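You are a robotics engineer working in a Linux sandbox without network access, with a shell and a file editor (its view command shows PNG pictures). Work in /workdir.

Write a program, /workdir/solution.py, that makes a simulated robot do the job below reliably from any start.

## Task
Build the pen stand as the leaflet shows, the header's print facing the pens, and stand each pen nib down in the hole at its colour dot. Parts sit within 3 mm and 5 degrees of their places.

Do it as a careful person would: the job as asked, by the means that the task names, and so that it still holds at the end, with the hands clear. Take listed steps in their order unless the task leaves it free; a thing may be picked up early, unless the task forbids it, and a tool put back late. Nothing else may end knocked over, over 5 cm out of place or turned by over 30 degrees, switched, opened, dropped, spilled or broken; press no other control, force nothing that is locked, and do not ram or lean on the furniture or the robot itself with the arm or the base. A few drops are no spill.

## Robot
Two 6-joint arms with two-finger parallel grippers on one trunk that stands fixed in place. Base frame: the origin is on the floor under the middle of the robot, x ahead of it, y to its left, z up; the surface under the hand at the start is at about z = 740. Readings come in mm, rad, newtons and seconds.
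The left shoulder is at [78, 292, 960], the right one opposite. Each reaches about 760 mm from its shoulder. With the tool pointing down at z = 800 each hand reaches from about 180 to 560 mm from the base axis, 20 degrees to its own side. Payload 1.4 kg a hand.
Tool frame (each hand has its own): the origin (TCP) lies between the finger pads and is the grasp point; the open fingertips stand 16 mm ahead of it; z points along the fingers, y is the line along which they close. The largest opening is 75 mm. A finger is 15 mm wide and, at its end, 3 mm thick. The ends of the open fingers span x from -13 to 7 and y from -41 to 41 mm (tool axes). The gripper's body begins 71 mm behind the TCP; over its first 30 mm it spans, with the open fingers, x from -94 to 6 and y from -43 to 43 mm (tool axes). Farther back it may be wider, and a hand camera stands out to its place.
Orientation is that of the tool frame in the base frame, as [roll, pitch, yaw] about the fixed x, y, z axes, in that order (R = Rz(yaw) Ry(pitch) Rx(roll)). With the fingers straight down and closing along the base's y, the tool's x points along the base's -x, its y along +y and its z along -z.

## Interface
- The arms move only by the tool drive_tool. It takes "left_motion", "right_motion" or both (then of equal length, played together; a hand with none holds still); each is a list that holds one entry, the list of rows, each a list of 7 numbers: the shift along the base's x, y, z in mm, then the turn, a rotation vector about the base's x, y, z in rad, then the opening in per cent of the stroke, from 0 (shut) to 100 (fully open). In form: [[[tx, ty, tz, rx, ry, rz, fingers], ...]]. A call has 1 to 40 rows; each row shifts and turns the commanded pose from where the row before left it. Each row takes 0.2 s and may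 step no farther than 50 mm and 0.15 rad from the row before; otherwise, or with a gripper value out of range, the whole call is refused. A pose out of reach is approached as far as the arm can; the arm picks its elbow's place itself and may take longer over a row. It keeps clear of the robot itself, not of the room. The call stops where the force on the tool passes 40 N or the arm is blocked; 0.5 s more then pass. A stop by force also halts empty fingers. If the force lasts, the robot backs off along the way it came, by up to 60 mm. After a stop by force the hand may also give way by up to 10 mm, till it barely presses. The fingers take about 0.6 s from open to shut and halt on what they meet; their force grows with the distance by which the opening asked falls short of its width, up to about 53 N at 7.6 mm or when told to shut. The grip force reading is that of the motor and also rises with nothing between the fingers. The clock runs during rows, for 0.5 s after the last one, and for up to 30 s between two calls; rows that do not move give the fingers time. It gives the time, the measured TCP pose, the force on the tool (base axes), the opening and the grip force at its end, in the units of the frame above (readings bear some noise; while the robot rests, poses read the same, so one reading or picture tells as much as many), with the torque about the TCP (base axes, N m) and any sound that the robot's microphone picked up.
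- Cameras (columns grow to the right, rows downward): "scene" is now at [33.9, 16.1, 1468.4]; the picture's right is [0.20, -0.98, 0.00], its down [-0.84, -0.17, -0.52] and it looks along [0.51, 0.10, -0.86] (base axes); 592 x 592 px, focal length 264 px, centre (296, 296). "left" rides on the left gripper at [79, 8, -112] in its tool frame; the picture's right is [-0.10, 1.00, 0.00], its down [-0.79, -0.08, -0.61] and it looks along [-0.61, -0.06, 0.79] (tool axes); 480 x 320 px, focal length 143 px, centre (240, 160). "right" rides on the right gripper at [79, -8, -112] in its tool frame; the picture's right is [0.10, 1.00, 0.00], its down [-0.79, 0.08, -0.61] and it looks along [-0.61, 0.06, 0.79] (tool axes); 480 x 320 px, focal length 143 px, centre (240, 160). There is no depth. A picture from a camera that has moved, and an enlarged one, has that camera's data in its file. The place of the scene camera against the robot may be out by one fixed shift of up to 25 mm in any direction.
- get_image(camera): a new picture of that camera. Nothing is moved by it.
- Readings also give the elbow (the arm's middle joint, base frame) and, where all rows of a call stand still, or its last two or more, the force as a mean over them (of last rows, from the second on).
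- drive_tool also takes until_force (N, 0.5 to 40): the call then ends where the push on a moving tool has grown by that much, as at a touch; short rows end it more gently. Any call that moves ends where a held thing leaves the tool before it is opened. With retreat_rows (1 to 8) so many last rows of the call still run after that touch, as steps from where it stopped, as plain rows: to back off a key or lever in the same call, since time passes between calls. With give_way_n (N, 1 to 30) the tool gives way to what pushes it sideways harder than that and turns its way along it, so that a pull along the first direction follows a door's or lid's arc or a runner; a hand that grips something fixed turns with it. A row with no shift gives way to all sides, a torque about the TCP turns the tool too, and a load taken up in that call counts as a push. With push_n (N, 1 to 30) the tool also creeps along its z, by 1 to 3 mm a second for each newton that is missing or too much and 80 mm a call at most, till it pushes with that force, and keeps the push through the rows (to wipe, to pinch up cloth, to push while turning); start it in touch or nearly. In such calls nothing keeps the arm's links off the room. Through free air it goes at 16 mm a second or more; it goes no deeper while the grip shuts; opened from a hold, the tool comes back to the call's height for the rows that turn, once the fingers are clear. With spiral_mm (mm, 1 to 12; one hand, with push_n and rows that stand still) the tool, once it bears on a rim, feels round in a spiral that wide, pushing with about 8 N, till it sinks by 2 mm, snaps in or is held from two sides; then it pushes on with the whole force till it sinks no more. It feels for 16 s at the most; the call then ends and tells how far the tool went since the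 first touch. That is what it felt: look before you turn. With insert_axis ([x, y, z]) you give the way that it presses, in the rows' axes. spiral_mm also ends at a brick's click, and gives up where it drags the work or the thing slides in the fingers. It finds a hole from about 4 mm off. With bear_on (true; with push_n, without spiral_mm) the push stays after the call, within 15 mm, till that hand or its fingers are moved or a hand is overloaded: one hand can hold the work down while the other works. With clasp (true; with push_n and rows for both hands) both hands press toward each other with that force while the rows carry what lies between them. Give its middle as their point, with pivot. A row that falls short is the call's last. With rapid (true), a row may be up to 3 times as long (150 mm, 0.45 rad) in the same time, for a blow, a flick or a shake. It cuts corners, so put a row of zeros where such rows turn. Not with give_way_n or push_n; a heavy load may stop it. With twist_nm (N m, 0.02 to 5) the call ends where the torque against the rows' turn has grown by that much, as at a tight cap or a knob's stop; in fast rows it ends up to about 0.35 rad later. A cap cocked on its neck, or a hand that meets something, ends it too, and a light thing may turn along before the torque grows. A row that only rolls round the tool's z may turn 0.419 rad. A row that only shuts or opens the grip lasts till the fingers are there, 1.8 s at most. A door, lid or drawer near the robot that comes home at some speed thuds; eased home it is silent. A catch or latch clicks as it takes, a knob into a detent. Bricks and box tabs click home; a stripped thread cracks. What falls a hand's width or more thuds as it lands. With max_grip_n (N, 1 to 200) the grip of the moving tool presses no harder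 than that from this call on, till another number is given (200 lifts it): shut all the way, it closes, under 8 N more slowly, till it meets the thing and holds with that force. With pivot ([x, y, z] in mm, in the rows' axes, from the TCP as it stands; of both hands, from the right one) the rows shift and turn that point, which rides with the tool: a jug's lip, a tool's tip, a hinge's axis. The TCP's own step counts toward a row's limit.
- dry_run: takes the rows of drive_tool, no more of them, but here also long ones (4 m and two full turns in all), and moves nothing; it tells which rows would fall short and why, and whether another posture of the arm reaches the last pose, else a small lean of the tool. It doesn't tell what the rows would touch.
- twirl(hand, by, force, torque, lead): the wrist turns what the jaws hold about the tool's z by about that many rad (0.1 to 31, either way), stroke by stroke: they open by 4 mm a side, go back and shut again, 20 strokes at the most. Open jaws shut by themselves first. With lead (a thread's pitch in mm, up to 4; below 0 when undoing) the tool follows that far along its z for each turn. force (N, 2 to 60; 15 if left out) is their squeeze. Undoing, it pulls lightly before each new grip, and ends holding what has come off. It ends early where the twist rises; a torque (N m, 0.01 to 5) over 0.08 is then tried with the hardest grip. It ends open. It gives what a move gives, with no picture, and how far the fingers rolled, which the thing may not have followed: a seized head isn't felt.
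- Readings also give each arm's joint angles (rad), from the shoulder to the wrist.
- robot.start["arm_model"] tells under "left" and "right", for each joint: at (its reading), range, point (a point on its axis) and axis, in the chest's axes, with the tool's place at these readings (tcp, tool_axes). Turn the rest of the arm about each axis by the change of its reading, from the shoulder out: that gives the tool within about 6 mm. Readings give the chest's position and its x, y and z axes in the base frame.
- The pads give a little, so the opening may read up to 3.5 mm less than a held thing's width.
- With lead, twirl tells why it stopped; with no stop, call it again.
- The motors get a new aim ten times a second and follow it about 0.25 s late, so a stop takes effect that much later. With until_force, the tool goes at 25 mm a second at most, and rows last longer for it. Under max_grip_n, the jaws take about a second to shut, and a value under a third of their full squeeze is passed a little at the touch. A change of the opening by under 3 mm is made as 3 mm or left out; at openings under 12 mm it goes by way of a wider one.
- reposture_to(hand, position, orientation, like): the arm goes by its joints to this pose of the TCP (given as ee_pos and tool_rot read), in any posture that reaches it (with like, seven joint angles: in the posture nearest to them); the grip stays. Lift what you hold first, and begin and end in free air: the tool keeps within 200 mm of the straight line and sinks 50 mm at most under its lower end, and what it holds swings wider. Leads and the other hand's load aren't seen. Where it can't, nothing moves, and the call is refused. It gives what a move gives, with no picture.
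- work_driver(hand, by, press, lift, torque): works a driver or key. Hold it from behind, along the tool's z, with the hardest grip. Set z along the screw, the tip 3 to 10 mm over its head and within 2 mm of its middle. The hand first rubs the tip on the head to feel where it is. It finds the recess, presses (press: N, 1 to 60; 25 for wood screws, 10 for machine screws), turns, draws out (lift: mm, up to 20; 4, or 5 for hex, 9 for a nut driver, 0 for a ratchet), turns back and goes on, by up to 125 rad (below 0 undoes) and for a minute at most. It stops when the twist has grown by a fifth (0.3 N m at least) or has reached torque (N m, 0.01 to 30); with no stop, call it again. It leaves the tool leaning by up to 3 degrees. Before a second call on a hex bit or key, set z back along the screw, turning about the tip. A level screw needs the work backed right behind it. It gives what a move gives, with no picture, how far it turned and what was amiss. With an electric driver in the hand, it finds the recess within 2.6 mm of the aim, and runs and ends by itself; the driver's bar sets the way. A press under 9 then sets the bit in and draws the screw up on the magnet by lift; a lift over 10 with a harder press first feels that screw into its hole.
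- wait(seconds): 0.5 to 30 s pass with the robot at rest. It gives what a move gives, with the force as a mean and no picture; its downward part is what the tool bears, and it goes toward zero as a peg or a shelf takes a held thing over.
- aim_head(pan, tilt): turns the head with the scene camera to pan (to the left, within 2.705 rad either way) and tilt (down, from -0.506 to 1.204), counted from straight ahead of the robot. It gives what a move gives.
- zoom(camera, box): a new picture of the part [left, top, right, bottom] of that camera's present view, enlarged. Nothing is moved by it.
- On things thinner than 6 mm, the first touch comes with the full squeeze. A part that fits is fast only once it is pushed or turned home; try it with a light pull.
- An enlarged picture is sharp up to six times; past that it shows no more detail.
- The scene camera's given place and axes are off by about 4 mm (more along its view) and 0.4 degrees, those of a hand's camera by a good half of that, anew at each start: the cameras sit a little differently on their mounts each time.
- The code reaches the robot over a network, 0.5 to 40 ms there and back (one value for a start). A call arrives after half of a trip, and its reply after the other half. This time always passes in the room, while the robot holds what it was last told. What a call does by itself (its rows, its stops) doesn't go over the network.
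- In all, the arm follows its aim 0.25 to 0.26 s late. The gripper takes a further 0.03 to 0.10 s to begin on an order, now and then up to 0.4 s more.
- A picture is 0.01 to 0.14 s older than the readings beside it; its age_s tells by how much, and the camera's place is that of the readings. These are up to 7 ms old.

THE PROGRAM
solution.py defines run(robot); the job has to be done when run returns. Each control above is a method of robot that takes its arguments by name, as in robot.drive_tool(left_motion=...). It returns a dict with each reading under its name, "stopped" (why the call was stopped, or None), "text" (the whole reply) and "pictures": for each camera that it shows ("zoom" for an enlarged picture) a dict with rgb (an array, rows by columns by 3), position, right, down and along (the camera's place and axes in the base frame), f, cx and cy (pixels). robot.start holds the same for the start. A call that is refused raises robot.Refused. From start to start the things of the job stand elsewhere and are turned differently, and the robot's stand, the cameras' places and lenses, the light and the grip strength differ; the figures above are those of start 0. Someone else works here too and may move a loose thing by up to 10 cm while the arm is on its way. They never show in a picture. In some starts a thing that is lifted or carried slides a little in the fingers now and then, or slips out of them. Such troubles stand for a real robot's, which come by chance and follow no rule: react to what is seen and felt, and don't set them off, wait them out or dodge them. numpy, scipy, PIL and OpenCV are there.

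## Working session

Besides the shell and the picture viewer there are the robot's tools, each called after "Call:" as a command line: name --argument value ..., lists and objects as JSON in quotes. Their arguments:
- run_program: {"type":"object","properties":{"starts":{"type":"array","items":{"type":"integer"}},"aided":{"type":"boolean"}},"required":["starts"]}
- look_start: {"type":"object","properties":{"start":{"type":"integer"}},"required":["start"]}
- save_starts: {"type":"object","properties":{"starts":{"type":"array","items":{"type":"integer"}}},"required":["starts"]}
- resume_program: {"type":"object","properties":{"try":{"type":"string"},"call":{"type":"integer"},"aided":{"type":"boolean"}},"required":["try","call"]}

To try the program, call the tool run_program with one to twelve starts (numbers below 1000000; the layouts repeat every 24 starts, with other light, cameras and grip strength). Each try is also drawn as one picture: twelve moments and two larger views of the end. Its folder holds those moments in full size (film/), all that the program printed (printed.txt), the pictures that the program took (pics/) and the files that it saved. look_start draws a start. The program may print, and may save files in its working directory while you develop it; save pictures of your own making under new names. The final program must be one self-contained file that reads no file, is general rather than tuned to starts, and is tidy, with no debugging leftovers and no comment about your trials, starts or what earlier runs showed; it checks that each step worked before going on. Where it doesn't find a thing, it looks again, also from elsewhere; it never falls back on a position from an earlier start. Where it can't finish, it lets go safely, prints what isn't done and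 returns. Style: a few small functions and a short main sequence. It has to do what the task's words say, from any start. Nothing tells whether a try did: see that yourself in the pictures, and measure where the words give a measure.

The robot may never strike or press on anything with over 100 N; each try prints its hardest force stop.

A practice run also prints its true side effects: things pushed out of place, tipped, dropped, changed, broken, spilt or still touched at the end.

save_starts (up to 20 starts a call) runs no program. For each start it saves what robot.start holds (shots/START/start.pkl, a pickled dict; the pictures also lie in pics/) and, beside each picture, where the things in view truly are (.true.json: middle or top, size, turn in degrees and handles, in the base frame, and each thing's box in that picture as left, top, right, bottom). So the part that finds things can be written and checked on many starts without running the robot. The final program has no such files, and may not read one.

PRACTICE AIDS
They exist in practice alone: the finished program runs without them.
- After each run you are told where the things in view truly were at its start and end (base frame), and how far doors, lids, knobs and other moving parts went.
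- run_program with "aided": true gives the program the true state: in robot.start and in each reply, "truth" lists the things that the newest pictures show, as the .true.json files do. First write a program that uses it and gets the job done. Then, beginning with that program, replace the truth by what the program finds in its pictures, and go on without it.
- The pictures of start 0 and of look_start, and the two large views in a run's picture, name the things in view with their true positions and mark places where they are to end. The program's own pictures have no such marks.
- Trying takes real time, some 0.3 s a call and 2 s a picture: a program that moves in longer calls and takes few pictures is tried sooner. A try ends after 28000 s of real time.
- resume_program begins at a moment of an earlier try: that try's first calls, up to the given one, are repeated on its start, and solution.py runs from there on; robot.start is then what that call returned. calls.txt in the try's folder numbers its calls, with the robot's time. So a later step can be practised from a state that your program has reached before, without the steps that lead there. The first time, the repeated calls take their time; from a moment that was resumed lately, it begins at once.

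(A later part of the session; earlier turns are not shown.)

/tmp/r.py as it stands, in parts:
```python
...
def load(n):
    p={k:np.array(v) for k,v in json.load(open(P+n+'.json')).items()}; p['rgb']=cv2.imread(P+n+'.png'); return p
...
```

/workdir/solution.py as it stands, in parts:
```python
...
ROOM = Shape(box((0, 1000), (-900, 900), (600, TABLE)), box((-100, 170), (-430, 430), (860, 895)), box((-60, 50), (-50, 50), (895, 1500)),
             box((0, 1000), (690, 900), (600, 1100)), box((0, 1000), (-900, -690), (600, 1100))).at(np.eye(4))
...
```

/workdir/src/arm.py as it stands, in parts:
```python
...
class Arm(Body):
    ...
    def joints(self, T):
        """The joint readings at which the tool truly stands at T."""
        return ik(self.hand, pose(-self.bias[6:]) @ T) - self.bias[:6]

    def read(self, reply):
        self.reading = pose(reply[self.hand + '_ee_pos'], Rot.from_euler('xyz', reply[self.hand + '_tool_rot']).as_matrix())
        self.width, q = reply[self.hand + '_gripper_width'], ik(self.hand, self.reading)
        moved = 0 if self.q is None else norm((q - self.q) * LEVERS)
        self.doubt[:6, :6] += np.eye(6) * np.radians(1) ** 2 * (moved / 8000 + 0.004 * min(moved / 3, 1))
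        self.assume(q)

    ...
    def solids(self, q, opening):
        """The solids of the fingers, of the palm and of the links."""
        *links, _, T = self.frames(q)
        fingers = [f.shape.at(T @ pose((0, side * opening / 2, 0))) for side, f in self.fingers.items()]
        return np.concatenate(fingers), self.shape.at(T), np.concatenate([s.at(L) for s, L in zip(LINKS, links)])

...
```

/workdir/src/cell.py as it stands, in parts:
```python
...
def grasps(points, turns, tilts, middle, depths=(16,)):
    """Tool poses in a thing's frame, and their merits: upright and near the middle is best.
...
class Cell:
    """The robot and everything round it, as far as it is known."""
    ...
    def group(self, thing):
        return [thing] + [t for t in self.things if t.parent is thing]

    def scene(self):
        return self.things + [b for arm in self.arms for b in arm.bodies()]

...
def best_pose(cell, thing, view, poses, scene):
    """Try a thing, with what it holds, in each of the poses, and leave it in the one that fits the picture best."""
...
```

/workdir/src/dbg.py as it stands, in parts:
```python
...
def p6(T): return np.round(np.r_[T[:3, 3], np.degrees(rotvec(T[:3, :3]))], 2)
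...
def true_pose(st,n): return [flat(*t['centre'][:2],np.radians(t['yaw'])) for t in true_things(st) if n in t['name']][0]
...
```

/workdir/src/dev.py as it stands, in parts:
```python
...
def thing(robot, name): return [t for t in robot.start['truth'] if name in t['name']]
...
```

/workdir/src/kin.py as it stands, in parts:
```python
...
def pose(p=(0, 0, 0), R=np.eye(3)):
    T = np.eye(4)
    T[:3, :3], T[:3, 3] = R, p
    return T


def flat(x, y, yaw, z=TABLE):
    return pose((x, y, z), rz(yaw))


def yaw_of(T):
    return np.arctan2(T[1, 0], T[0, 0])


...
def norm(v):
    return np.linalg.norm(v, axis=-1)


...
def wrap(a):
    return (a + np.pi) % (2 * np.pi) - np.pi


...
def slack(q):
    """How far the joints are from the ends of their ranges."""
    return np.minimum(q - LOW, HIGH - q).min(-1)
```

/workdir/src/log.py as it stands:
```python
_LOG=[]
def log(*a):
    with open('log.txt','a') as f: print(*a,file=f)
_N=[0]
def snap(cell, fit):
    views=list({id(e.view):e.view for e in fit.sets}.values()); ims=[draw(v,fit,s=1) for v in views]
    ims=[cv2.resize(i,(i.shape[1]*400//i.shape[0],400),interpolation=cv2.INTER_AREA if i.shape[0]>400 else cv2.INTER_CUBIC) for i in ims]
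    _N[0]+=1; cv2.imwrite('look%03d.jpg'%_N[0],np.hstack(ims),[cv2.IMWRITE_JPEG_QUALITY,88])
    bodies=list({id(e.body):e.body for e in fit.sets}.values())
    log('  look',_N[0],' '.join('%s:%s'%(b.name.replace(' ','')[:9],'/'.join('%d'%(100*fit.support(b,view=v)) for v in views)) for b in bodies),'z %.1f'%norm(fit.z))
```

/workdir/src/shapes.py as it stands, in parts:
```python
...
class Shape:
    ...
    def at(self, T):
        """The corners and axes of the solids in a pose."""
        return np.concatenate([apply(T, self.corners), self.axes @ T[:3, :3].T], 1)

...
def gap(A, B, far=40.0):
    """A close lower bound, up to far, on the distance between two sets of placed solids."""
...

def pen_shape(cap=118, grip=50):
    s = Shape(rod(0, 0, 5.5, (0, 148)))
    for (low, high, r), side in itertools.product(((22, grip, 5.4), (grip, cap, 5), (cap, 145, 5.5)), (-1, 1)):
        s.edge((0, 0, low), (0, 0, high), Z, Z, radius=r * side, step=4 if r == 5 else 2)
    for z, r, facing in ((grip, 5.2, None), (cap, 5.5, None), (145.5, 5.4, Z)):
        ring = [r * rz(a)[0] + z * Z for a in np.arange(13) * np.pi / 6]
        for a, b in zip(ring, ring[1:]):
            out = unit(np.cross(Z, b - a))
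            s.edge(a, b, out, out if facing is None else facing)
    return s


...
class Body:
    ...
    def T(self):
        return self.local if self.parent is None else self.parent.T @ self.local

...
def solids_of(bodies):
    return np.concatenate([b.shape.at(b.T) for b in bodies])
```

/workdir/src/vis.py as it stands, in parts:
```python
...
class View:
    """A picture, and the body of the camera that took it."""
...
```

```bash
cd /workdir && sed -i 's/def pen_shape(cap=118, grip=50):/def pen_shape():/; s/((22, grip, 5.4), (grip, cap, 5), (cap, 145, 5.5))/((22, 48, 5.4), (48, 118, 5), (118, 145, 5.5))/; s/((grip, 5.2, None), (cap, 5.5, None)/((48, 5.2, None), (118, 5.5, None)/' src/shapes.py && cat > src/plan.py <<'E'


# ---------------------------------------------------------------- choosing grips, viewpoints and places

BACK, WIDE, NARROW = 45, 24, 10


def up(height):
    return pose((0, 0, height))


def back(distance):
    return pose((0, 0, -distance))


def stations(T, height):
    """The tool's poses round a grip: at it, drawn back from it, and on the way up."""
    return np.stack([T, T @ back(BACK), up(height / 2) @ T, up(height) @ T])


def fits(arm, qs, opening, obstacles, own):
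    """Whether the arm has room at each of these joint readings; at the first two also from the thing that it grips."""
    for n, q in enumerate(qs):
        fingers, palm, links = arm.solids(q, opening)
        if (gap(fingers, obstacles, 3) < 2.5 or gap(palm, obstacles, 8) < 7 or gap(links[1:], obstacles, 15) < 14
                or n < 2 and gap(np.concatenate([palm, links[2:]]), own, 7) < 6):
            return False
    return True


def plan_transfer(cell, part, goal, banned=()):
    """The best way to take a part and put it at a goal, as (ease, arm, grasp's number, turn before, turn after), or None."""
    obstacles, options = cell.obstacles(part), []
    ends = ((part.T, part.lift, part.width + WIDE), (goal, part.drop, part.width + NARROW))
    qs = {(arm, k): arm.joints(stations(T @ part.turns @ part.grasps[:, None], height))
          for arm in cell.arms for k, (T, height, _) in enumerate(ends)}
    for arm in cell.arms:
        ease = np.minimum(slack(qs[arm, 0]).min(0)[:, :, None], slack(qs[arm, 1]).min(0)[:, None])
        travel = np.abs(qs[arm, 0][0][:, :, None] - qs[arm, 1][0][:, None]).sum(-1)
        score = np.minimum(ease, 0.25) + part.merits[:, None, None] - 0.015 * travel
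        options += [(score[n], ease[n], arm, *n) for n in zip(*np.nonzero(ease > 0.05)) if (arm, n[0]) not in banned]

    @functools.cache
    def free(arm, g, turn, k):
        return fits(arm, qs[arm, k][:, g, turn], ends[k][2], obstacles, part.shape.at(ends[k][0]))

    options.sort(key=lambda option: -option[0])
    return next((o[1:] for o in options if free(*o[2:4], o[5], 1) and free(*o[2:5], 0)), None)


def glide(A, B, turn):
    """Poses on the table from A to B, turning by the given angle."""
    n = 2 + int(max(norm(B[:3, 3] - A[:3, 3]) / 6, abs(turn) / 0.05))
    return np.stack([flat(*(A[:2, 3] + t * (B[:2, 3] - A[:2, 3])), yaw_of(A) + t * turn) for t in np.linspace(0, 1, n)])


def plan_glide(cell, thing, goal):
    """A free way over the table for a thing to a goal, straight or by way of a place to turn at, or None."""
    start, obstacles = thing.T, cell.obstacles(*cell.group(thing))[1:]
    need = min(10, gap(thing.shape.at(start), obstacles) - 1)
    turn = wrap(yaw_of(goal) - yaw_of(start))
    for turn in [turn] + [turn - np.sign(turn) * 2 * np.pi] * int(abs(turn) > 2):
        ways = [glide(start, goal, turn)]
        for dx, dy in sorted(itertools.product(range(-75, 76, 25), repeat=2), key=norm):
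            A, B = (flat(*(start[:2, 3] + goal[:2, 3]) / 2 + (dx, dy), yaw_of(T)) for T in (start, goal))
            ways.append(np.concatenate([glide(start, A, 0), glide(A, B, turn), glide(B, goal, 0)]))
        for way in ways:
            if all(gap(thing.shape.at(way[i]), obstacles, 11) >= need for k in (8, 1) for i in range(0, len(way), k)):
                return way
    return None


def plan_stroke(cell, thing, way):
    """The grip that slides a thing farthest along a way, as (arm, grasp, how many of its poses), or None."""
    obstacles, options = cell.obstacles(*cell.group(thing)), []
    for arm in cell.arms:
        qs = arm.joints(stations(way[:, None] @ thing.grasps, 30))
        ease = np.minimum.accumulate(slack(qs).min(0))
        for g, n in enumerate((ease > 0.06).sum(0)):
            if n > 1:
                options.append((n / len(way) + min(ease[n - 1, g], 0.2) + thing.merits[g], arm, g, qs[:2, :n, g]))
    best = None
    for _, arm, g, qs in sorted(options, key=lambda option: -option[0]):
        riders = [solids_of(cell.group(thing)[2:]).copy()] if thing is cell.rack else []
        near = np.concatenate([obstacles] + riders)
        n = next((i for i in range(qs.shape[1]) if not fits(arm, qs[:, i], thing.width + WIDE, obstacles if i else near, thing.shape.at(way[i]))), qs.shape[1])
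        if n > (best[2] if best else 1):
            best = arm, thing.grasps[g], n
        if n == qs.shape[1]:
            break
    return best


def ease_of_building(cell):
    """How far from their limits the joints can stay while the parts go into the stand, with things as they are now."""
    saved, worst = [(part, part.parent, part.local) for part in cell.parts], 1.0
    for part in cell.parts:
        plan = plan_transfer(cell, part, cell.base.T @ part.place)
        worst = min(worst, plan[0] if plan else 0)
        if not plan:
            log('   no plan for', part.name)  #DBG
            break
        part.parent, part.local = cell.base, part.place
    for part, part.parent, part.local in saved:
        pass
    return worst


def plan_layout(cell):
    """Where the base, and if need be the rack, should stand for the arms to do it all."""
    base, rack, here, there = cell.base, cell.rack, cell.base.T, cell.rack.T
    fixed = cell.obstacles(base, cell.block)[len(ROOM):]
    spots = [here] + [flat(x, y, np.radians(yaw)) for x in range(330, 471, 20) for y in range(-80, 161, 20) for yaw in (-90, -78)]

    def cost(T):
        away = norm(T[:2, 3] - here[:2, 3]) / 150 + abs(wrap(yaw_of(T) + 1.5)) * 2 + norm((T[:2, 3] - (400, 40)) / (120, 200))
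        return away - gap(base.shape.at(T), fixed, 90) / 60 - 0.25 * (T is here)

    spots = sorted((T for T in spots if gap(base.shape.at(T), cell.obstacles(base)[1:]) > 12), key=cost)
    spots = list(itertools.islice((T for T in spots if T is here or plan_glide(cell, base, T) is not None), 6))
    shifts = [flat(there[0, 3] - d, there[1, 3], yaw_of(there) + np.radians(a)) for d, a in ((0, 18), (30, 18), (32, 0))]
    best = (0, None, None)
    for rack.local, base.local in itertools.product([there] + shifts, spots):
        if rack.local is there or gap(rack.shape.at(rack.T), cell.obstacles(*cell.group(rack))[1:]) > 12:
            ease = ease_of_building(cell)
            log('   layout', p6(base.T), p6(rack.T), round(ease, 2))  #DBG
            best = max(best, (ease, base.local, rack.local), key=lambda option: option[0])
            if ease > 0.1:
                break
    base.local, rack.local = here, there
    return best[1:]
E
sed -i '1s/^/import functools\n/' src/kin.py
cat > /tmp/off.py <<'E'
import sys
for f in ('kin','shapes','vis','arm','cell','plan','dbg'): exec(open(f'/workdir/src/{f}.py').read())
log=lambda *a:0
class Fake:
    def __init__(s,st): s.start=pickle.load(open(f'/workdir/shots/{st}/start.pkl','rb'))
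LEAF=pickle.load(open('/workdir/leaf.pkl','rb')) if __import__('os').path.exists('/workdir/leaf.pkl') else None
def world(st):
    c=Cell(Fake(st))
    for th,n in ((c.base,'stand base'),(c.rack,'slotted'),(c.rest,'plate rest'),(c.tray,'pen block'),(c.block,'step block')): th.local=true_pose(st,n)
    if LEAF: c.leaflet.local=LEAF[st]
    return c
def gs(G): return '(%d,%d,%d t%d)'%(*G[:3,3],np.degrees(np.arccos(-G[2,2])))
E
cat > /tmp/t10.py <<'E'
exec(open('/tmp/off.py').read())
L={}
for st in range(24):
    c=world(st); v=View(c.lenses['scene'],c.eye); c.leaflet.local=flat(900,0,0); sc=[b for b in c.scene() if b is not c.leaflet]
    b=c.base.T
    s=best_pose(c,c.leaflet,v,[flat(x,b[1,3]+y,np.radians(a)) for x in range(520,661,20) for y in (-100,-60,-30,0,30,60) for a in (-98,-90,-82)],sc); L[st]=c.leaflet.T; print(st,round(s,2),p6(L[st])[[0,1,5]],end='; ')
pickle.dump(L,open('leaf.pkl','wb'))
E
time python3 /tmp/t10.py
```

```text
0 0.9 [573.36 145.48 -92.87]; 1 0.87 [589.13   7.16 -83.15]; 2 0.87 [565.08  38.02 -71.7 ]; 3 0.87 [623.64  76.19 -98.35]; 4 0.86 [588.38 -71.82 -85.75]; 5 0.82 [ 601.58 -107.07  -88.74]; 6 0.59 [530.89 256.09 -97.21]; 7 0.89 [576.08 -55.97 -91.71]; 8 0.88 [ 637.59   69.08 -103.69]; 9 0.9 [633.06  32.58 -78.61]; 10 0.9 [544.44 -90.8  -81.2 ]; 11 0.89 [556.88 154.57 -82.26]; 12 0.91 [607.81 -68.06 -91.24]; 13 0.89 [573.84  41.28 -81.65]; 14 0.86 [576.46  41.06 -86.26]; 15 0.6 [ 642.45  159.7  -102.42]; 16 0.91 [ 590.74 -112.49 -101.65]; 17 0.91 [ 520.83 -121.57  -90.3 ]; 18 0.87 [631.3   53.12 -95.31]; 19 0.82 [566.8  -91.   -81.16]; 20 0.9 [569.67 169.32 -92.37]; 21 0.86 [614.29 -52.54 -97.76]; 22 0.85 [566.56 106.57 -78.55]; 23 0.9 [596.54  98.29 -86.21]; 
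real	1m2.436s
user	2m1.442s
sys	0m0.396s
```

```bash
cd /workdir; ls -la . src; wc -l src/*.py; cat build.py
```

```text
.:
total 120
drwxr-xr-x  7 agent agent  4096 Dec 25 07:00 .
drwxr-xr-x 22 root  root   4096 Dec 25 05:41 ..
-rw-r--r--  1 agent agent   615 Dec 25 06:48 build.py
-rw-r--r--  1 agent agent  1330 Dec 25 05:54 fitkin.py
-rw-r--r--  1 agent agent  4010 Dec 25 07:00 leaf.pkl
-rw-r--r--  1 agent agent   611 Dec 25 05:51 mont.py
drwxr-xr-x  2 agent agent  4096 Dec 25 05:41 pics
drwxr-xr-x 16 agent agent  4096 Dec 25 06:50 runs
drwxr-xr-x 26 agent agent  4096 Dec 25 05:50 shots
-rw-r--r--  1 agent agent 35488 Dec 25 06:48 solution.py
drwxr-xr-x  2 agent agent  4096 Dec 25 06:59 src
drwxr-xr-x  3 agent agent  4096 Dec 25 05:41 start0
-rw-r--r--  1 agent agent   559 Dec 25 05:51 tab.py
-rw-r--r--  1 agent agent 32140 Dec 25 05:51 tab.txt

src:
total 108
drwxr-xr-x 2 agent agent  4096 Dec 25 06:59 .
drwxr-xr-x 7 agent agent  4096 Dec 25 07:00 ..
-rw-r--r-- 1 agent agent  9034 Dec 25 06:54 arm.py
-rw-r--r-- 1 agent agent  9661 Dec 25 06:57 cell.py
-rw-r--r-- 1 agent agent  1630 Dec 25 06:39 dbg.py
-rw-r--r-- 1 agent agent  3402 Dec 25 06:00 dev.py
-rw-r--r-- 1 agent agent  3500 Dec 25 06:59 kin.py
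-rw-r--r-- 1 agent agent   663 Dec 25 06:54 log.py
-rw-r--r-- 1 agent agent  6494 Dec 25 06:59 plan.py
-rw-r--r-- 1 agent agent  9646 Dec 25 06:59 shapes.py
-rw-r--r-- 1 agent agent  8992 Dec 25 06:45 shapes_old.py
-rw-r--r-- 1 agent agent  3946 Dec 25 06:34 study.py
-rw-r--r-- 1 agent agent 11005 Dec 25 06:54 vis.py
-rw-r--r-- 1 agent agent 12113 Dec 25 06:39 vis_old.py
  191 src/arm.py
  178 src/cell.py
   29 src/dbg.py
   55 src/dev.py
  123 src/kin.py
   10 src/log.py
  131 src/plan.py
  225 src/shapes.py
  213 src/shapes_old.py
   49 src/study.py
  205 src/vis.py
  226 src/vis_old.py
 1635 total
import sys,re
# python3 build.py [final] [extra files]
args=sys.argv[1:]; final='final' in args; extra=[a for a in args if a!='final']
import os
parts=[f for f in ['kin','shapes','vis','arm','cell','job'] if os.path.exists(f'/workdir/src/{f}.py')]
s=''.join(open(f'/workdir/src/{f}.py').read() for f in parts)
if final: s='\n'.join(l for l in s.split('\n') if '#DBG' not in l)
else: s+='\n'+open('/workdir/src/dbg.py').read()+'\n'+open('/workdir/src/log.py').read()+''.join('\n'+open(f).read() for f in extra)
compile(s,'solution.py','exec'); open('/workdir/solution.py','w').write(s); print(s.count('\n'),'lines')
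```

```bash
cd /workdir; cat src/kin.py src/shapes.py
```

```text
import functools
import itertools
import numpy as np
import cv2
from scipy.linalg import block_diag
from scipy.spatial import ConvexHull
from scipy.spatial.transform import Rotation as Rot

# ---------------------------------------------------------------- frames

X, Y, Z = np.eye(3)
DOWN = np.diag([-1.0, 1.0, -1.0])
TABLE = 740.0


def rx(a):
    return np.array([[1, 0, 0], [0, np.cos(a), -np.sin(a)], [0, np.sin(a), np.cos(a)]])


def ry(a):
    return np.array([[np.cos(a), 0, np.sin(a)], [0, 1, 0], [-np.sin(a), 0, np.cos(a)]])


def rz(a):
    return np.array([[np.cos(a), -np.sin(a), 0], [np.sin(a), np.cos(a), 0], [0, 0, 1]])


def expm(v):
    return cv2.Rodrigues(np.array(v, float))[0]


def rotvec(R):
    return Rot.from_matrix(R).as_rotvec()


def pose(p=(0, 0, 0), R=np.eye(3)):
    T = np.eye(4)
    T[:3, :3], T[:3, 3] = R, p
    return T


def flat(x, y, yaw, z=TABLE):
    return pose((x, y, z), rz(yaw))


def yaw_of(T):
    return np.arctan2(T[1, 0], T[0, 0])


def inv(T):
    return pose(-T[:3, :3].T @ T[:3, 3], T[:3, :3].T)


def apply(T, P):
    return np.asarray(P, float) @ T[:3, :3].T + T[:3, 3]


def twist(T):
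    return np.r_[T[:3, 3], rotvec(T[:3, :3])]


def blend(A, B, t):
    return pose(A[:3, 3] + t * (B[:3, 3] - A[:3, 3]), expm(t * rotvec(B[:3, :3] @ A[:3, :3].T)) @ A[:3, :3])


def norm(v):
    return np.linalg.norm(v, axis=-1)


def unit(v):
    return np.asarray(v, float) / np.maximum(norm(v), 1e-9)[..., None]


def wrap(a):
    return (a + np.pi) % (2 * np.pi) - np.pi


# ---------------------------------------------------------------- arm kinematics

SIGN = {'left': -1, 'right': 1}
LOW = np.array([-2.583, -1.536, 0.45, -1.536, 0.035, -2.059])
HIGH = np.array([3.019, 2.059, 3.054, 1.536, 3.107, 2.059])


def link_frames(hand, q):
    """The frames of the six links; the last one is the tool's."""
    s = SIGN[hand]
    T1 = pose((60, -300 * s, 960), rz(s * q[0]))
    T2 = T1 @ pose((20, 0, 0), ry(q[1]))
    T3 = T2 @ pose((0, 0, 264), ry(q[2]))
    T4 = T3 @ pose((-60, 0, 245), ry(q[3]))
    T5 = T4 @ pose((0, 0, 74), rx(s * (q[4] - np.pi / 2)))
    return np.stack([T1, T2, T3, T4, T5, T5 @ pose(R=rz(s * q[5])) @ pose((44, 0, 166.3))])


def fk(hand, q):
    return link_frames(hand, q)[-1]


def ik(hand, T):
    """Joint angles for one tool pose or an array of them; far outside the ranges where there are none."""
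    s, fore = SIGN[hand], np.hypot(60, 245)
    x, z = T[..., :3, 0], T[..., :3, 2]
    w = T[..., :3, 3] - 44 * x - 166.3 * z - (60, -300 * s, 960)
    yaw = np.arctan2(w[..., 1], w[..., 0])
    c, n = np.cos(yaw), np.sin(yaw)
    xr, xt, zr, zt = (v[..., 0] * a + v[..., 1] * b for v in (x, z) for a, b in ((c, n), (-n, c)))
    pitch, side = np.arctan2(zr, z[..., 2]) % (2 * np.pi), np.arcsin(np.clip(-zt, -1, 1))
    sp, cp = np.sin(pitch), np.cos(pitch)
    roll = np.arctan2(xt * np.cos(side) + (xr * sp + x[..., 2] * cp) * np.sin(side), xr * cp - x[..., 2] * sp)
    r, h = np.hypot(w[..., 0], w[..., 1]) - 20 - 74 * sp, w[..., 2] - 74 * cp
    bend = (r * r + h * h - 264 ** 2 - fore ** 2) / (2 * 264 * fore)
    e = np.arccos(np.clip(bend, -1, 1))
    q2 = np.arctan2(r, h) - np.arctan2(fore * np.sin(e), 264 + fore * np.cos(e))
    q3 = e + np.arctan2(60, 245) - np.maximum(bend - 1, 0)
    return np.stack([s * yaw, q2, q3, pitch - q2 - q3, np.pi / 2 + s * side, s * roll], -1)


def slack(q):
    """How far the joints are from the ends of their ranges."""
    return np.minimum(q - LOW, HIGH - q).min(-1)




# ---------------------------------------------------------------- shapes

def directions(vectors):
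    """Eight unit vectors that hold each of the given directions once at least."""
    vectors = unit(vectors)
    first = ~np.tril(np.abs(vectors @ vectors.T) > 0.999, -1).any(1)
    return np.resize(vectors[first], (8, 3))


class Solid:
    """The convex hull of up to sixteen points."""

    def __init__(self, points):
        points = np.array(points, float)
        hull = ConvexHull(points)
        self.corners, self.faces = np.resize(points, (16, 3)), np.unique(hull.equations.round(5), axis=0)
        self.spots = points[hull.simplices].mean(1)
        self.centre = (points.min(0) + points.max(0)) / 2
        self.radius = norm(points - self.centre).max()
        normals = self.faces[:, :3]
        on = np.abs(points @ normals.T + self.faces[:, 3]) < 0.01
        i, j = np.nonzero(np.triu(on.astype(int) @ on.T > 1, 1))
        self.axes = np.vstack([directions(normals), directions(points[i] - points[j])])


def box(xs, ys, zs):
    return Solid([(x, y, z) for x in xs for y in ys for z in zs])


def rod(x, y, r, zs):
    return Solid([(x + r * np.cos(a), y + r * np.sin(a), z) for a in np.arange(8) * np.pi / 4 for z in zs])


def rect(x, y, w, h, z):
    return [(x + i * w / 2, y + j * h / 2, z) for i, j in ((-1, -1), (1, -1), (1, 1), (-1, 1))]


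class Shape:
    """The solids that a thing fills, and sample points on its edges.

    A sample holds its place, the edge's direction, the normals of the two faces that meet there,
    the direction to the brighter side if that is known, and a radius if it is the outline of a rod.
    """

    def __init__(self, *solids):
        self.samples = np.zeros((0, 16))
        self.fill(*solids)

    def fill(self, *solids):
        self.solids = solids
        self.corners, self.axes = np.stack([s.corners for s in solids]), np.stack([s.axes for s in solids])
        return self

    def at(self, T):
        """The corners and axes of the solids in a pose."""
        return np.concatenate([apply(T, self.corners), self.axes @ T[:3, :3].T], 1)

    def edge(self, a, b, n1, n2, bright=(0, 0, 0), radius=0, step=5):
        a, b = np.array(a, float), np.array(b, float)
        n = max(1, round(norm(b - a) / step))
        rows = [[*(a + (i + 0.5) / n * (b - a)), *unit(b - a), *n1, *n2, *bright, radius] for i in range(n)]
        self.samples = np.vstack([self.samples, rows])
        return self

    def prism(self, loop, normal, depth, bright=0, step=5):
        """A flat outline, anticlockwise about its normal, drawn out by depth against that normal."""
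        top = np.array(loop, float)
        ahead, down = np.roll(top, -1, 0), -depth * normal
        outs = unit(np.cross(ahead - top, normal))
        for a, b, out, before in zip(top, ahead, outs, np.roll(outs, 1, 0)):
            self.edge(a, b, normal, out, -out * bright, step=step)
            self.edge(a + down, b + down, -normal, out, step=step)
            self.edge(a, a + down, out, before, step=step)
        return self

    def opening(self, loop, bright=1, step=5):
        """The chamfered rim of an opening in a top face. It shows sharply only from the side that hides its wall."""
        loop = np.array(loop, float)
        for a, b in zip(loop, np.roll(loop, -1, 0)):
            out = unit(np.cross(b - a, Z))
            self.edge(a, b, unit(out + 0.2 * Z), unit(out + 0.2 * Z), out * bright, step=step)
        return self

    def bore(self, x, y, z, r, bright=1):
        return self.opening([(x + r * np.cos(a), y + r * np.sin(a), z) for a in np.arange(16) * np.pi / 8], bright)


def gap(A, B, far=40.0):
    """A close lower bound, up to far, on the distance between two sets of placed solids."""
    a, b = A[:, :16], B[:, :16]
    i, j = np.nonzero(np.maximum(a.min(1)[:, None] - b.max(1), b.min(1) - a.max(1)[:, None]).max(2) < far)
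    if not len(i):
        return far
    across = np.cross(A[i, 24:, None], B[j, None, 24:]).reshape(len(i), -1, 3)
    axes = unit(np.concatenate([A[i, 16:24], B[j, 16:24], across + 1e-7], 1)).transpose(0, 2, 1)
    a, b = a[i] @ axes, b[j] @ axes
    return min(far, np.maximum(a.min(1) - b.max(1), b.min(1) - a.max(1)).max(1).min())


FRONT_HOLES, BACK_HOLES, SPARE_HOLES = (-46, 0, 46), (-30, 30), (-84, -42, 0, 42, 84)


def slab(w, d, h, bright=0):
    return Shape(box((-w / 2, w / 2), (-d / 2, d / 2), (0, h))).prism(rect(0, 0, w, d, h), Z, h, bright)


def base_shape():
    s = slab(196, 140, 22, bright=1)
    for opening in ((-80, -10, 7.6, 82.6), (80, -10, 7.6, 82.6), (0, 56, 122.6, 5.6), (0, 18, 134.6, 44.6)):
        s.opening(rect(*opening, 22))
    for x in FRONT_HOLES:
        s.bore(x, -38, 22, 7.1)
    return s.fill(box((-98, 98), (-70, 70), (0, 14)), box((-98, 98), (-70, -3.5), (14, 22)), box((-98, 98), (39.5, 70), (14, 22)),
                  box((-98, -66.5), (-4, 40), (14, 22)), box((66.5, 98), (-4, 40), (14, 22)))


def panel_shape():
    outline = [(-40, 0), (40, 0), (40, 15), (54, 15), (54, 107), (39, 107), (39, 117), (17, 117), (17, 107), (2, 107),
               (2, 65), (-17, 65), (-17, 75), (-39, 75), (-39, 65), (-52, 65), (-52, 15), (-40, 15)]
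    fields = (((-40, 40), (0, 15)), ((-52, 54), (15, 65)), ((2, 54), (65, 107)), ((17, 39), (107, 117)), ((-39, -17), (65, 75)))
    return Shape(*(box((-2.5, 2.5), *f) for f in fields)).prism([(2.5, y, z) for y, z in outline], X, 5, step=4)


def header_shape():
    outline = [(-60, 0), (60, 0), (60, 15), (75, 15), (75, 240), (-75, 240), (-75, 15), (-60, 15)]
    s = Shape(box((-60, 60), (-1.5, 1.5), (0, 15)), box((-75, 75), (-1.5, 1.5), (15, 240)))
    return s.prism([(x, -1.5, z) for x, z in outline], -Y, 3).edge((-75, -1.5, 185), (75, -1.5, 185), -Y, -Y, -Z)


def block_shape():
    s = slab(132, 42, 46)
    for x in BACK_HOLES:
        s.bore(x, 0, 46, 7.1)
    return s


def plate_shape(holes):
    s = slab(184, 46, 6)
    for x in (-80, 80):
        s.opening(rect(x, 0, 5.6, 22.6, 5), bright=0, step=3)
    for x in holes:
        s.bore(x, 0, 5, 6.1, bright=0)
    return s


def pen_shape():
    s = Shape(rod(0, 0, 5.5, (0, 148)))
    for (low, high, r), side in itertools.product(((22, 48, 5.4), (48, 118, 5), (118, 145, 5.5)), (-1, 1)):
        s.edge((0, 0, low), (0, 0, high), Z, Z, radius=r * side, step=4 if r == 5 else 2)
    for z, r, facing in ((48, 5.2, None), (118, 5.5, None), (145.5, 5.4, Z)):
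        ring = [r * rz(a)[0] + z * Z for a in np.arange(13) * np.pi / 6]
        for a, b in zip(ring, ring[1:]):
            out = unit(np.cross(Z, b - a))
            s.edge(a, b, out, out if facing is None else facing)
    return s


def rest_shape():
    s = Shape(box((-66, -54), (-75, 75), (0, 14)), box((54, 66), (-75, 75), (0, 14)), box((-54, 54), (-8, 8), (0, 7)))
    return s.prism(rect(-60, 0, 12, 150, 14), Z, 14, 1).prism(rect(60, 0, 12, 150, 14), Z, 14, 1)


def leaflet_shape():
    sheet = np.array([(-214, 60, 0), (214, 60, 0), (214, 218, 268), (-214, 218, 268)], float)
    normal = unit(np.cross(X, sheet[3] - sheet[0]))
    return Shape(Solid([*sheet, *(sheet[2:] * (1, 1, 0))])).prism(sheet, normal, 1, bright=1, step=12)


def finger_shape(side):
    def part(*outline):
        return Solid([(x, side * y, z) for x, z, thick in outline for y in (0, thick)])
    s = Shape(part((-5, 16, 2.5), (6, 16, 2.5), (7, -8, 6), (-27, -8, 6)), part((7, -8, 6), (-27, -8, 6), (7, -60, 26), (-70, -60, 26)),
              part((-50, -36, 17), (-95, -60, 27), (-95, -72, 27), (7, -72, 27), (7, -60, 27)))
    for line in (((7.1, 20.9, -48), (6.8, 7.8, -16)), ((6.2, 5.7, -4), (6.1, 2.7, 13)),
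                 ((-43.6, 1.7, -30), (-21.9, 0.3, -6)), ((-17.3, 0, 0), (-5.5, 0, 12))):
        s.edge(*np.multiply(line, (1, side, 1)), X, -Z, step=2.5)
    return s


def palm_shape(side):
    lens = Solid(apply(pose((88, 8 * side, -119), ry(-0.657)), box((-12, 12), (-12, 12), (-12, 10)).corners[:8]))
    return Shape(box((-95, 6), (-45, 45), (-92, -63)), rod(-44, 0, 33, (-196, -92)), box((-95, -70), (-16, 16), (-112, -92)),
                 box((-15, 80), (4 * side - 7, 4 * side + 7), (-128, -117)), lens)


LINKS = (Shape(box((-45, 55), (-48, 48), (-65, 35))), Shape(box((-38, 38), (-40, 40), (-35, 295))),
         Shape(box((-95, -25), (-36, 36), (20, 275)), box((-60, 35), (-36, 36), (-35, 60))),
         Shape(Solid([(x, y, z) for y in (-34, 34) for x, z in ((32, -25), (-25, -32), (-105, 45), (-105, 105), (-30, 105))])))


def spread(shift, turn):
    """A pose's covariance, from its deviations in mm and degrees."""
    return np.diag(np.r_[np.broadcast_to(shift, 3), np.radians(np.broadcast_to(turn, 3))] ** 2 + 1e-12)


class Body:
    """A frame, fixed to its parent or to the room, with the covariance of its pose and perhaps a shape."""

    def __init__(self, local, shape=None, parent=None, name='', doubt=spread(0, 0)):
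        self.local, self.shape, self.parent, self.name, self.doubt = local, shape, parent, name, doubt

    @property
    def T(self):
        return self.local if self.parent is None else self.parent.T @ self.local

    def chain(self):
        return [self] + (self.parent.chain() if self.parent else [])

    def attach(self, parent):
        self.local, self.parent = inv(parent.T) @ self.T if parent else self.T, parent

    def loosen(self, shift, turn):
        self.doubt = self.doubt + spread(shift, turn)

    def root(self):
        return np.linalg.cholesky(self.doubt)

    def learn(self, z, cov):
        self.doubt = self.root() @ cov @ self.root().T + spread(0.05, 0.02)


def solids_of(bodies):
    return np.concatenate([b.shape.at(b.T) for b in bodies])
```

```bash
cd /workdir; cat src/vis.py
```

```text
# ---------------------------------------------------------------- fitting shapes to pictures

def hidden(eye, points, bodies, own=None):
    """Which points the bodies cover from the eye."""
    out = np.zeros(len(points), bool)
    for body in bodies:
        T = inv(body.T)
        start = apply(T, eye)
        rays = apply(T, points) - start
        length = norm(rays)
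        for solid in body.shape.solids:
            to = solid.centre - start
            near = np.flatnonzero(~out & (to @ to - (rays @ to / length).clip(0, length) ** 2 < (solid.radius + 1) ** 2))
            if len(near):
                rate = rays[near] @ solid.faces[:, :3].T
                t = -(solid.faces[:, :3] @ start + solid.faces[:, 3] + (0.4 if body is own else -0.8)) / np.where(rate == 0, 1e-9, rate)
                enter, leave = np.where(rate < 0, t, 0).max(1).clip(0), np.where(rate >= 0, t, 9).min(1)
                out[near] = enter < np.minimum(leave, 1 - 0.3 / length[near])
    return out


def camera_pose(pic):
    u, _, v = np.linalg.svd(np.stack([pic['right'], pic['down'], pic['along']], 1))
    return pose(pic['position'], u @ v)


class View:
    """A picture, and the body of the camera that took it."""

    def __init__(self, pic, camera):
        self.camera, self.f, self.c = camera, float(pic['f']), np.array([pic['cx'], pic['cy']], float) - 0.5
        self.rgb, self._maps = np.asarray(pic['rgb'], np.float32), None
        self.size = np.array(self.rgb.shape[1::-1])

    def project(self, P):
        Q = apply(inv(self.camera.T), P)
        return Q[..., :2] / np.maximum(Q[..., 2:], 1) * self.f + self.c

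    def sample(self, uv):
        uv = uv.astype(np.float32)
        return cv2.remap(self.rgb, uv[..., 0], uv[..., 1], cv2.INTER_LINEAR, borderMode=cv2.BORDER_REPLICATE)

    def colour(self, points, scene=(), own=None):
        """The median colour of those points that the camera sees."""
        uv = self.project(points)
        seen = (uv > 0).all(1) & (uv < self.size - 1).all(1) & ~hidden(self.camera.T[:3, 3], points, scene, own)
        return np.median(self.sample(uv[None, seen])[0], 0) if seen.any() else np.zeros(3)

    def miss(self, uv, normal):
        """The distance in pixels from each point to the nearest edge that runs across its normal."""
        if self._maps is None:
            soft = cv2.GaussianBlur(np.sqrt(self.rgb + 20) * 20, (0, 0), 1.05)
            gx, gy = (cv2.Sobel(soft, cv2.CV_32F, i, 1 - i) for i in (1, 0))
            top = (gx * gx + gy * gy).argmax(2)[..., None]
            gx, gy = (np.take_along_axis(g, top, 2)[..., 0] for g in (gx, gy))
            edges = cv2.Canny(gx.astype(np.int16), gy.astype(np.int16), 14, 26, L2gradient=True) > 0
            turn = np.arctan2(gy, gx) / np.pi * 8
            self._maps = np.stack([cv2.distanceTransform((~edges | (np.abs((turn - k + 4) % 8 - 4) > 0.9)).astype(np.uint8), cv2.DIST_L2, 3)
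                                   for k in range(8)])
        at = np.rint(uv).astype(np.int32).clip(0, self.size - 1)
        return self._maps[np.round(np.arctan2(normal[:, 1], normal[:, 0]) / np.pi * 8).astype(int) % 8, at[..., 1], at[..., 0]]


class Edges:
    """The visible edge samples of one body in one view, and how they move with the free bodies."""

    def __init__(self, view, body, scene=(), free=(), keep=None):
        T, C, samples = body.T, view.camera.T, body.shape.samples
        P = apply(T, samples[:, :3])
        along, n1, n2, bright = (samples[:, i:i + 3] @ T[:3, :3].T for i in (3, 6, 9, 12))
        P = P + samples[:, 15:] * unit(np.cross(along, P - C[:3, 3]))
        if keep is None:
            back, uv = unit(C[:3, 3] - P), view.project(P)
            keep = (np.maximum((back * n1).sum(1), (back * n2).sum(1)) > 0.08) | (samples[:, 15] != 0)
            keep &= ((P - C[:3, 3]) @ C[:3, 2] > 20) & (uv > 3).all(1) & (uv < view.size - 4).all(1)
            keep &= np.abs((back * along).sum(1)) < 0.97
            keep[keep] = ~hidden(C[:3, 3], P[keep], scene, body)
        self.view, self.body, self.keep, self.P = view, body, keep, P[keep]
        self.uv, Q = view.project(self.P), apply(inv(C), self.P)
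        D = (np.eye(3)[:2] - Q[:, :2, None] / Q[:, 2:, None] * Z) * view.f / Q[:, 2:, None] @ C[:3, :3].T
        self.tangent = unit(np.einsum('nij,nj->ni', D, along[keep]))
        self.normal = self.tangent[:, ::-1] * (-1, 1)
        self.sign = np.sign(np.einsum('ni,nij,nj->n', self.normal, D, bright[keep]))
        self.motion = np.zeros((len(Q), 2, 6 * len(free)))
        for k, b in enumerate(free):
            sense = (b in body.chain()) - (b in view.camera.chain())
            if sense:
                R, arms = b.T[:3, :3], self.P - b.T[:3, 3]
                self.motion[:, :, 6 * k:6 * k + 3] = sense * D @ R
                self.motion[:, :, 6 * k + 3:6 * k + 6] = sense * D @ np.cross(R.T, arms[:, None]).transpose(0, 2, 1)
        self.J = np.einsum('ni,nik->nk', self.normal, self.motion)

    def measure(self, reach):
        """The offset in pixels to the likeliest edge in the picture, and how clear that edge is."""
        if not len(self.uv):
            return np.zeros(0), np.zeros(0)
        s = np.arange(-reach - 1.5, reach + 1.6, 0.5)
        line = self.uv[:, None] + s[:, None] * self.normal[:, None]
        profile = sum(self.view.sample(line + t * self.tangent[:, None]) for t in (-2, -1, 0, 1, 2)) / 5
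        slope = (profile[:, 4:] - profile[:, :-4] + profile[:, 3:-1] - profile[:, 1:-3]) / 3
        g = np.sqrt((slope ** 2).mean(2))
        a, b, c = g[:, :-2], g[:, 1:-1], g[:, 2:]
        at = s[3:-3] + 0.25 * (a - c) / np.minimum(a - 2 * b + c, -1e-6)
        clear = b * b / (b * b + 16) * ((b >= a) & (b > c)) * np.where(slope[:, 1:-1].sum(2) * self.sign[:, None] < 0, 0.1, 1)
        pick = (clear * b ** 0.25 / (1 + (at / (0.5 * reach)) ** 2)).argmax(1)[:, None]
        return np.take_along_axis(at, pick, 1)[:, 0].clip(-reach, reach), np.take_along_axis(clear, pick, 1)[:, 0]


class Fit:
    """Moves the free bodies, within their doubts, until the edges lie on those in the pictures."""

    def __init__(self, free, scene):
        self.free, self.scene, self.start = list(free), scene, [b.local for b in free]
        self.roots = [b.root() for b in free]
        self.S = block_diag(*self.roots)
        self.z, self.cov, self.sets = np.zeros(self.S.shape[1]), np.eye(self.S.shape[1]), []

    def put(self, z):
        self.z = z
        for body, T, d in zip(self.free, self.start, (self.S @ z).reshape(-1, 6)):
            body.local = T @ pose(d[:3], expm(d[3:]))

    def search(self, view, bodies):
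        """A random search from coarse to fine."""
        sets = [Edges(view, b, self.scene, self.free) for b in bodies]
        uv, normal, J = (np.concatenate([getattr(e, k) for e in sets]) for k in ('uv', 'normal', 'motion'))
        if len(uv) < 8:
            return
        rng = np.random.default_rng(0)
        some, root = rng.permutation(len(uv))[:160], np.linalg.cholesky(self.cov + 1e-12 * np.eye(len(self.z)))
        uv, normal, J = uv[some], normal[some], (J[some] @ self.S @ root).reshape(2 * len(some), -1)
        U, px, V = np.linalg.svd(J / np.sqrt(len(uv)), full_matrices=False)
        U, px, V = U[:, :6] * np.sqrt(len(uv)), px[:6] + 1e-9, V[:6]
        if px[0] < 1:
            return
        tries, tolerance = rng.normal(size=(2000, 6)) * px * 1.3 * (np.arange(2000) > 0)[:, None], max(px[0] * 0.5, 2.0)
        while True:
            cost = np.minimum(view.miss(uv + (tries @ U.T).reshape(len(tries), -1, 2), normal) / tolerance, 1).mean(1)
            best = distinct(tries[np.argsort(cost + 0.006 * ((tries / px) ** 2).sum(1))[:400]], 0.5 * tolerance, 12)
            if tolerance < 1.6:
                return self.put(self.z + root @ V.T @ (best[0] / px))
            tries = np.repeat(best, 80, 0)
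            size = rng.uniform(0.3, 1, (len(tries), 1)) * (np.arange(len(tries)) % 80 > 0)[:, None]
            tries += rng.normal(size=tries.shape) * np.minimum(0.45 * tolerance, px) * size
            tolerance *= 0.7

    def refine(self, reaches):
        for reach in reaches:
            self.sets = [Edges(e.view, e.body, free=self.free, keep=e.keep) for e in self.sets]
            found = [e.measure(reach) for e in self.sets]
            d, clear = (np.concatenate(v) for v in zip(*found))
            J, dz = np.concatenate([e.J for e in self.sets]) @ self.S, np.zeros(len(self.z))
            for _ in range(5):
                weight = clear / (1 + ((d - J @ dz) / (0.3 * reach)) ** 2) ** 2
                self.cov = np.linalg.inv(J.T * weight @ J + np.eye(len(dz)))
                dz = self.cov @ (J.T @ (weight * d) - self.z)
            self.put(self.z + dz)
        for e, (d, clear) in zip(self.sets, found):
            e.hits = (np.abs(d - e.J @ self.S @ dz) < 1.2) & (clear > 0.25)

    def add(self, view, *bodies):
        self.search(view, bodies)
        self.sets += [Edges(view, b, self.scene) for b in bodies]
        self.refine((5, 3, 2, 2))
        return self

    def support(self, *bodies, view=None):
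        """The share of the bodies' visible samples that found an edge; few samples count for little."""
        hits = np.concatenate([[]] + [e.hits for e in self.sets if e.body in bodies and view in (None, e.view)])
        return hits.sum() / (len(hits) + 8)

    def undo(self):
        self.put(0 * self.z)

    def keep(self):
        ends = np.cumsum([root.shape[1] for root in self.roots])
        for body, a, b in zip(self.free, np.r_[0, ends], ends):
            body.learn(self.z[a:b], self.cov[a:b, a:b])


def distinct(rows, apart, most):
    """The first rows that lie apart from each other."""
    kept = []
    while len(rows) and len(kept) < most:
        kept.append(rows[0])
        rows = rows[norm(rows - rows[0]) > apart]
    return np.array(kept)


def scan_table(view, group, rests):
    """The likeliest poses of a group's first body anywhere on the table, in any of its ways of resting."""
    body, found, rng = group[0], [], np.random.default_rng(0)
    shifts = np.stack(np.meshgrid(*[np.arange(-135, 136, 9)] * 2, [0]), -1).reshape(-1, 3)
    for k, rest in enumerate(rests):
        for yaw, x, y in itertools.product(np.radians(np.arange(0, 360, 7.5)), (290, 560), (-410, -137, 137, 410)):
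            body.local = flat(x, y, yaw) @ rest
            sets = [Edges(view, b, group) for b in group]
            P, normal = np.vstack([e.P for e in sets]), np.vstack([e.normal for e in sets])
            some = rng.permutation(len(P))[:70]
            if len(some) > 10:
                cost = np.minimum(view.miss(view.project(P[some] + shifts[:, None]), normal[some]) / (view.f / 90), 1).mean(1)
                found += [(cost[i], x + shifts[i, 0], y + shifts[i, 1], 80 * np.cos(yaw), 80 * np.sin(yaw), 99 * k) for i in np.argsort(cost)[:4]]
    return [flat(x, y, np.arctan2(s, c)) @ rests[round(k / 99)] for x, y, c, s, k in distinct(np.array(sorted(found))[:, 1:], 22, 12)]
```

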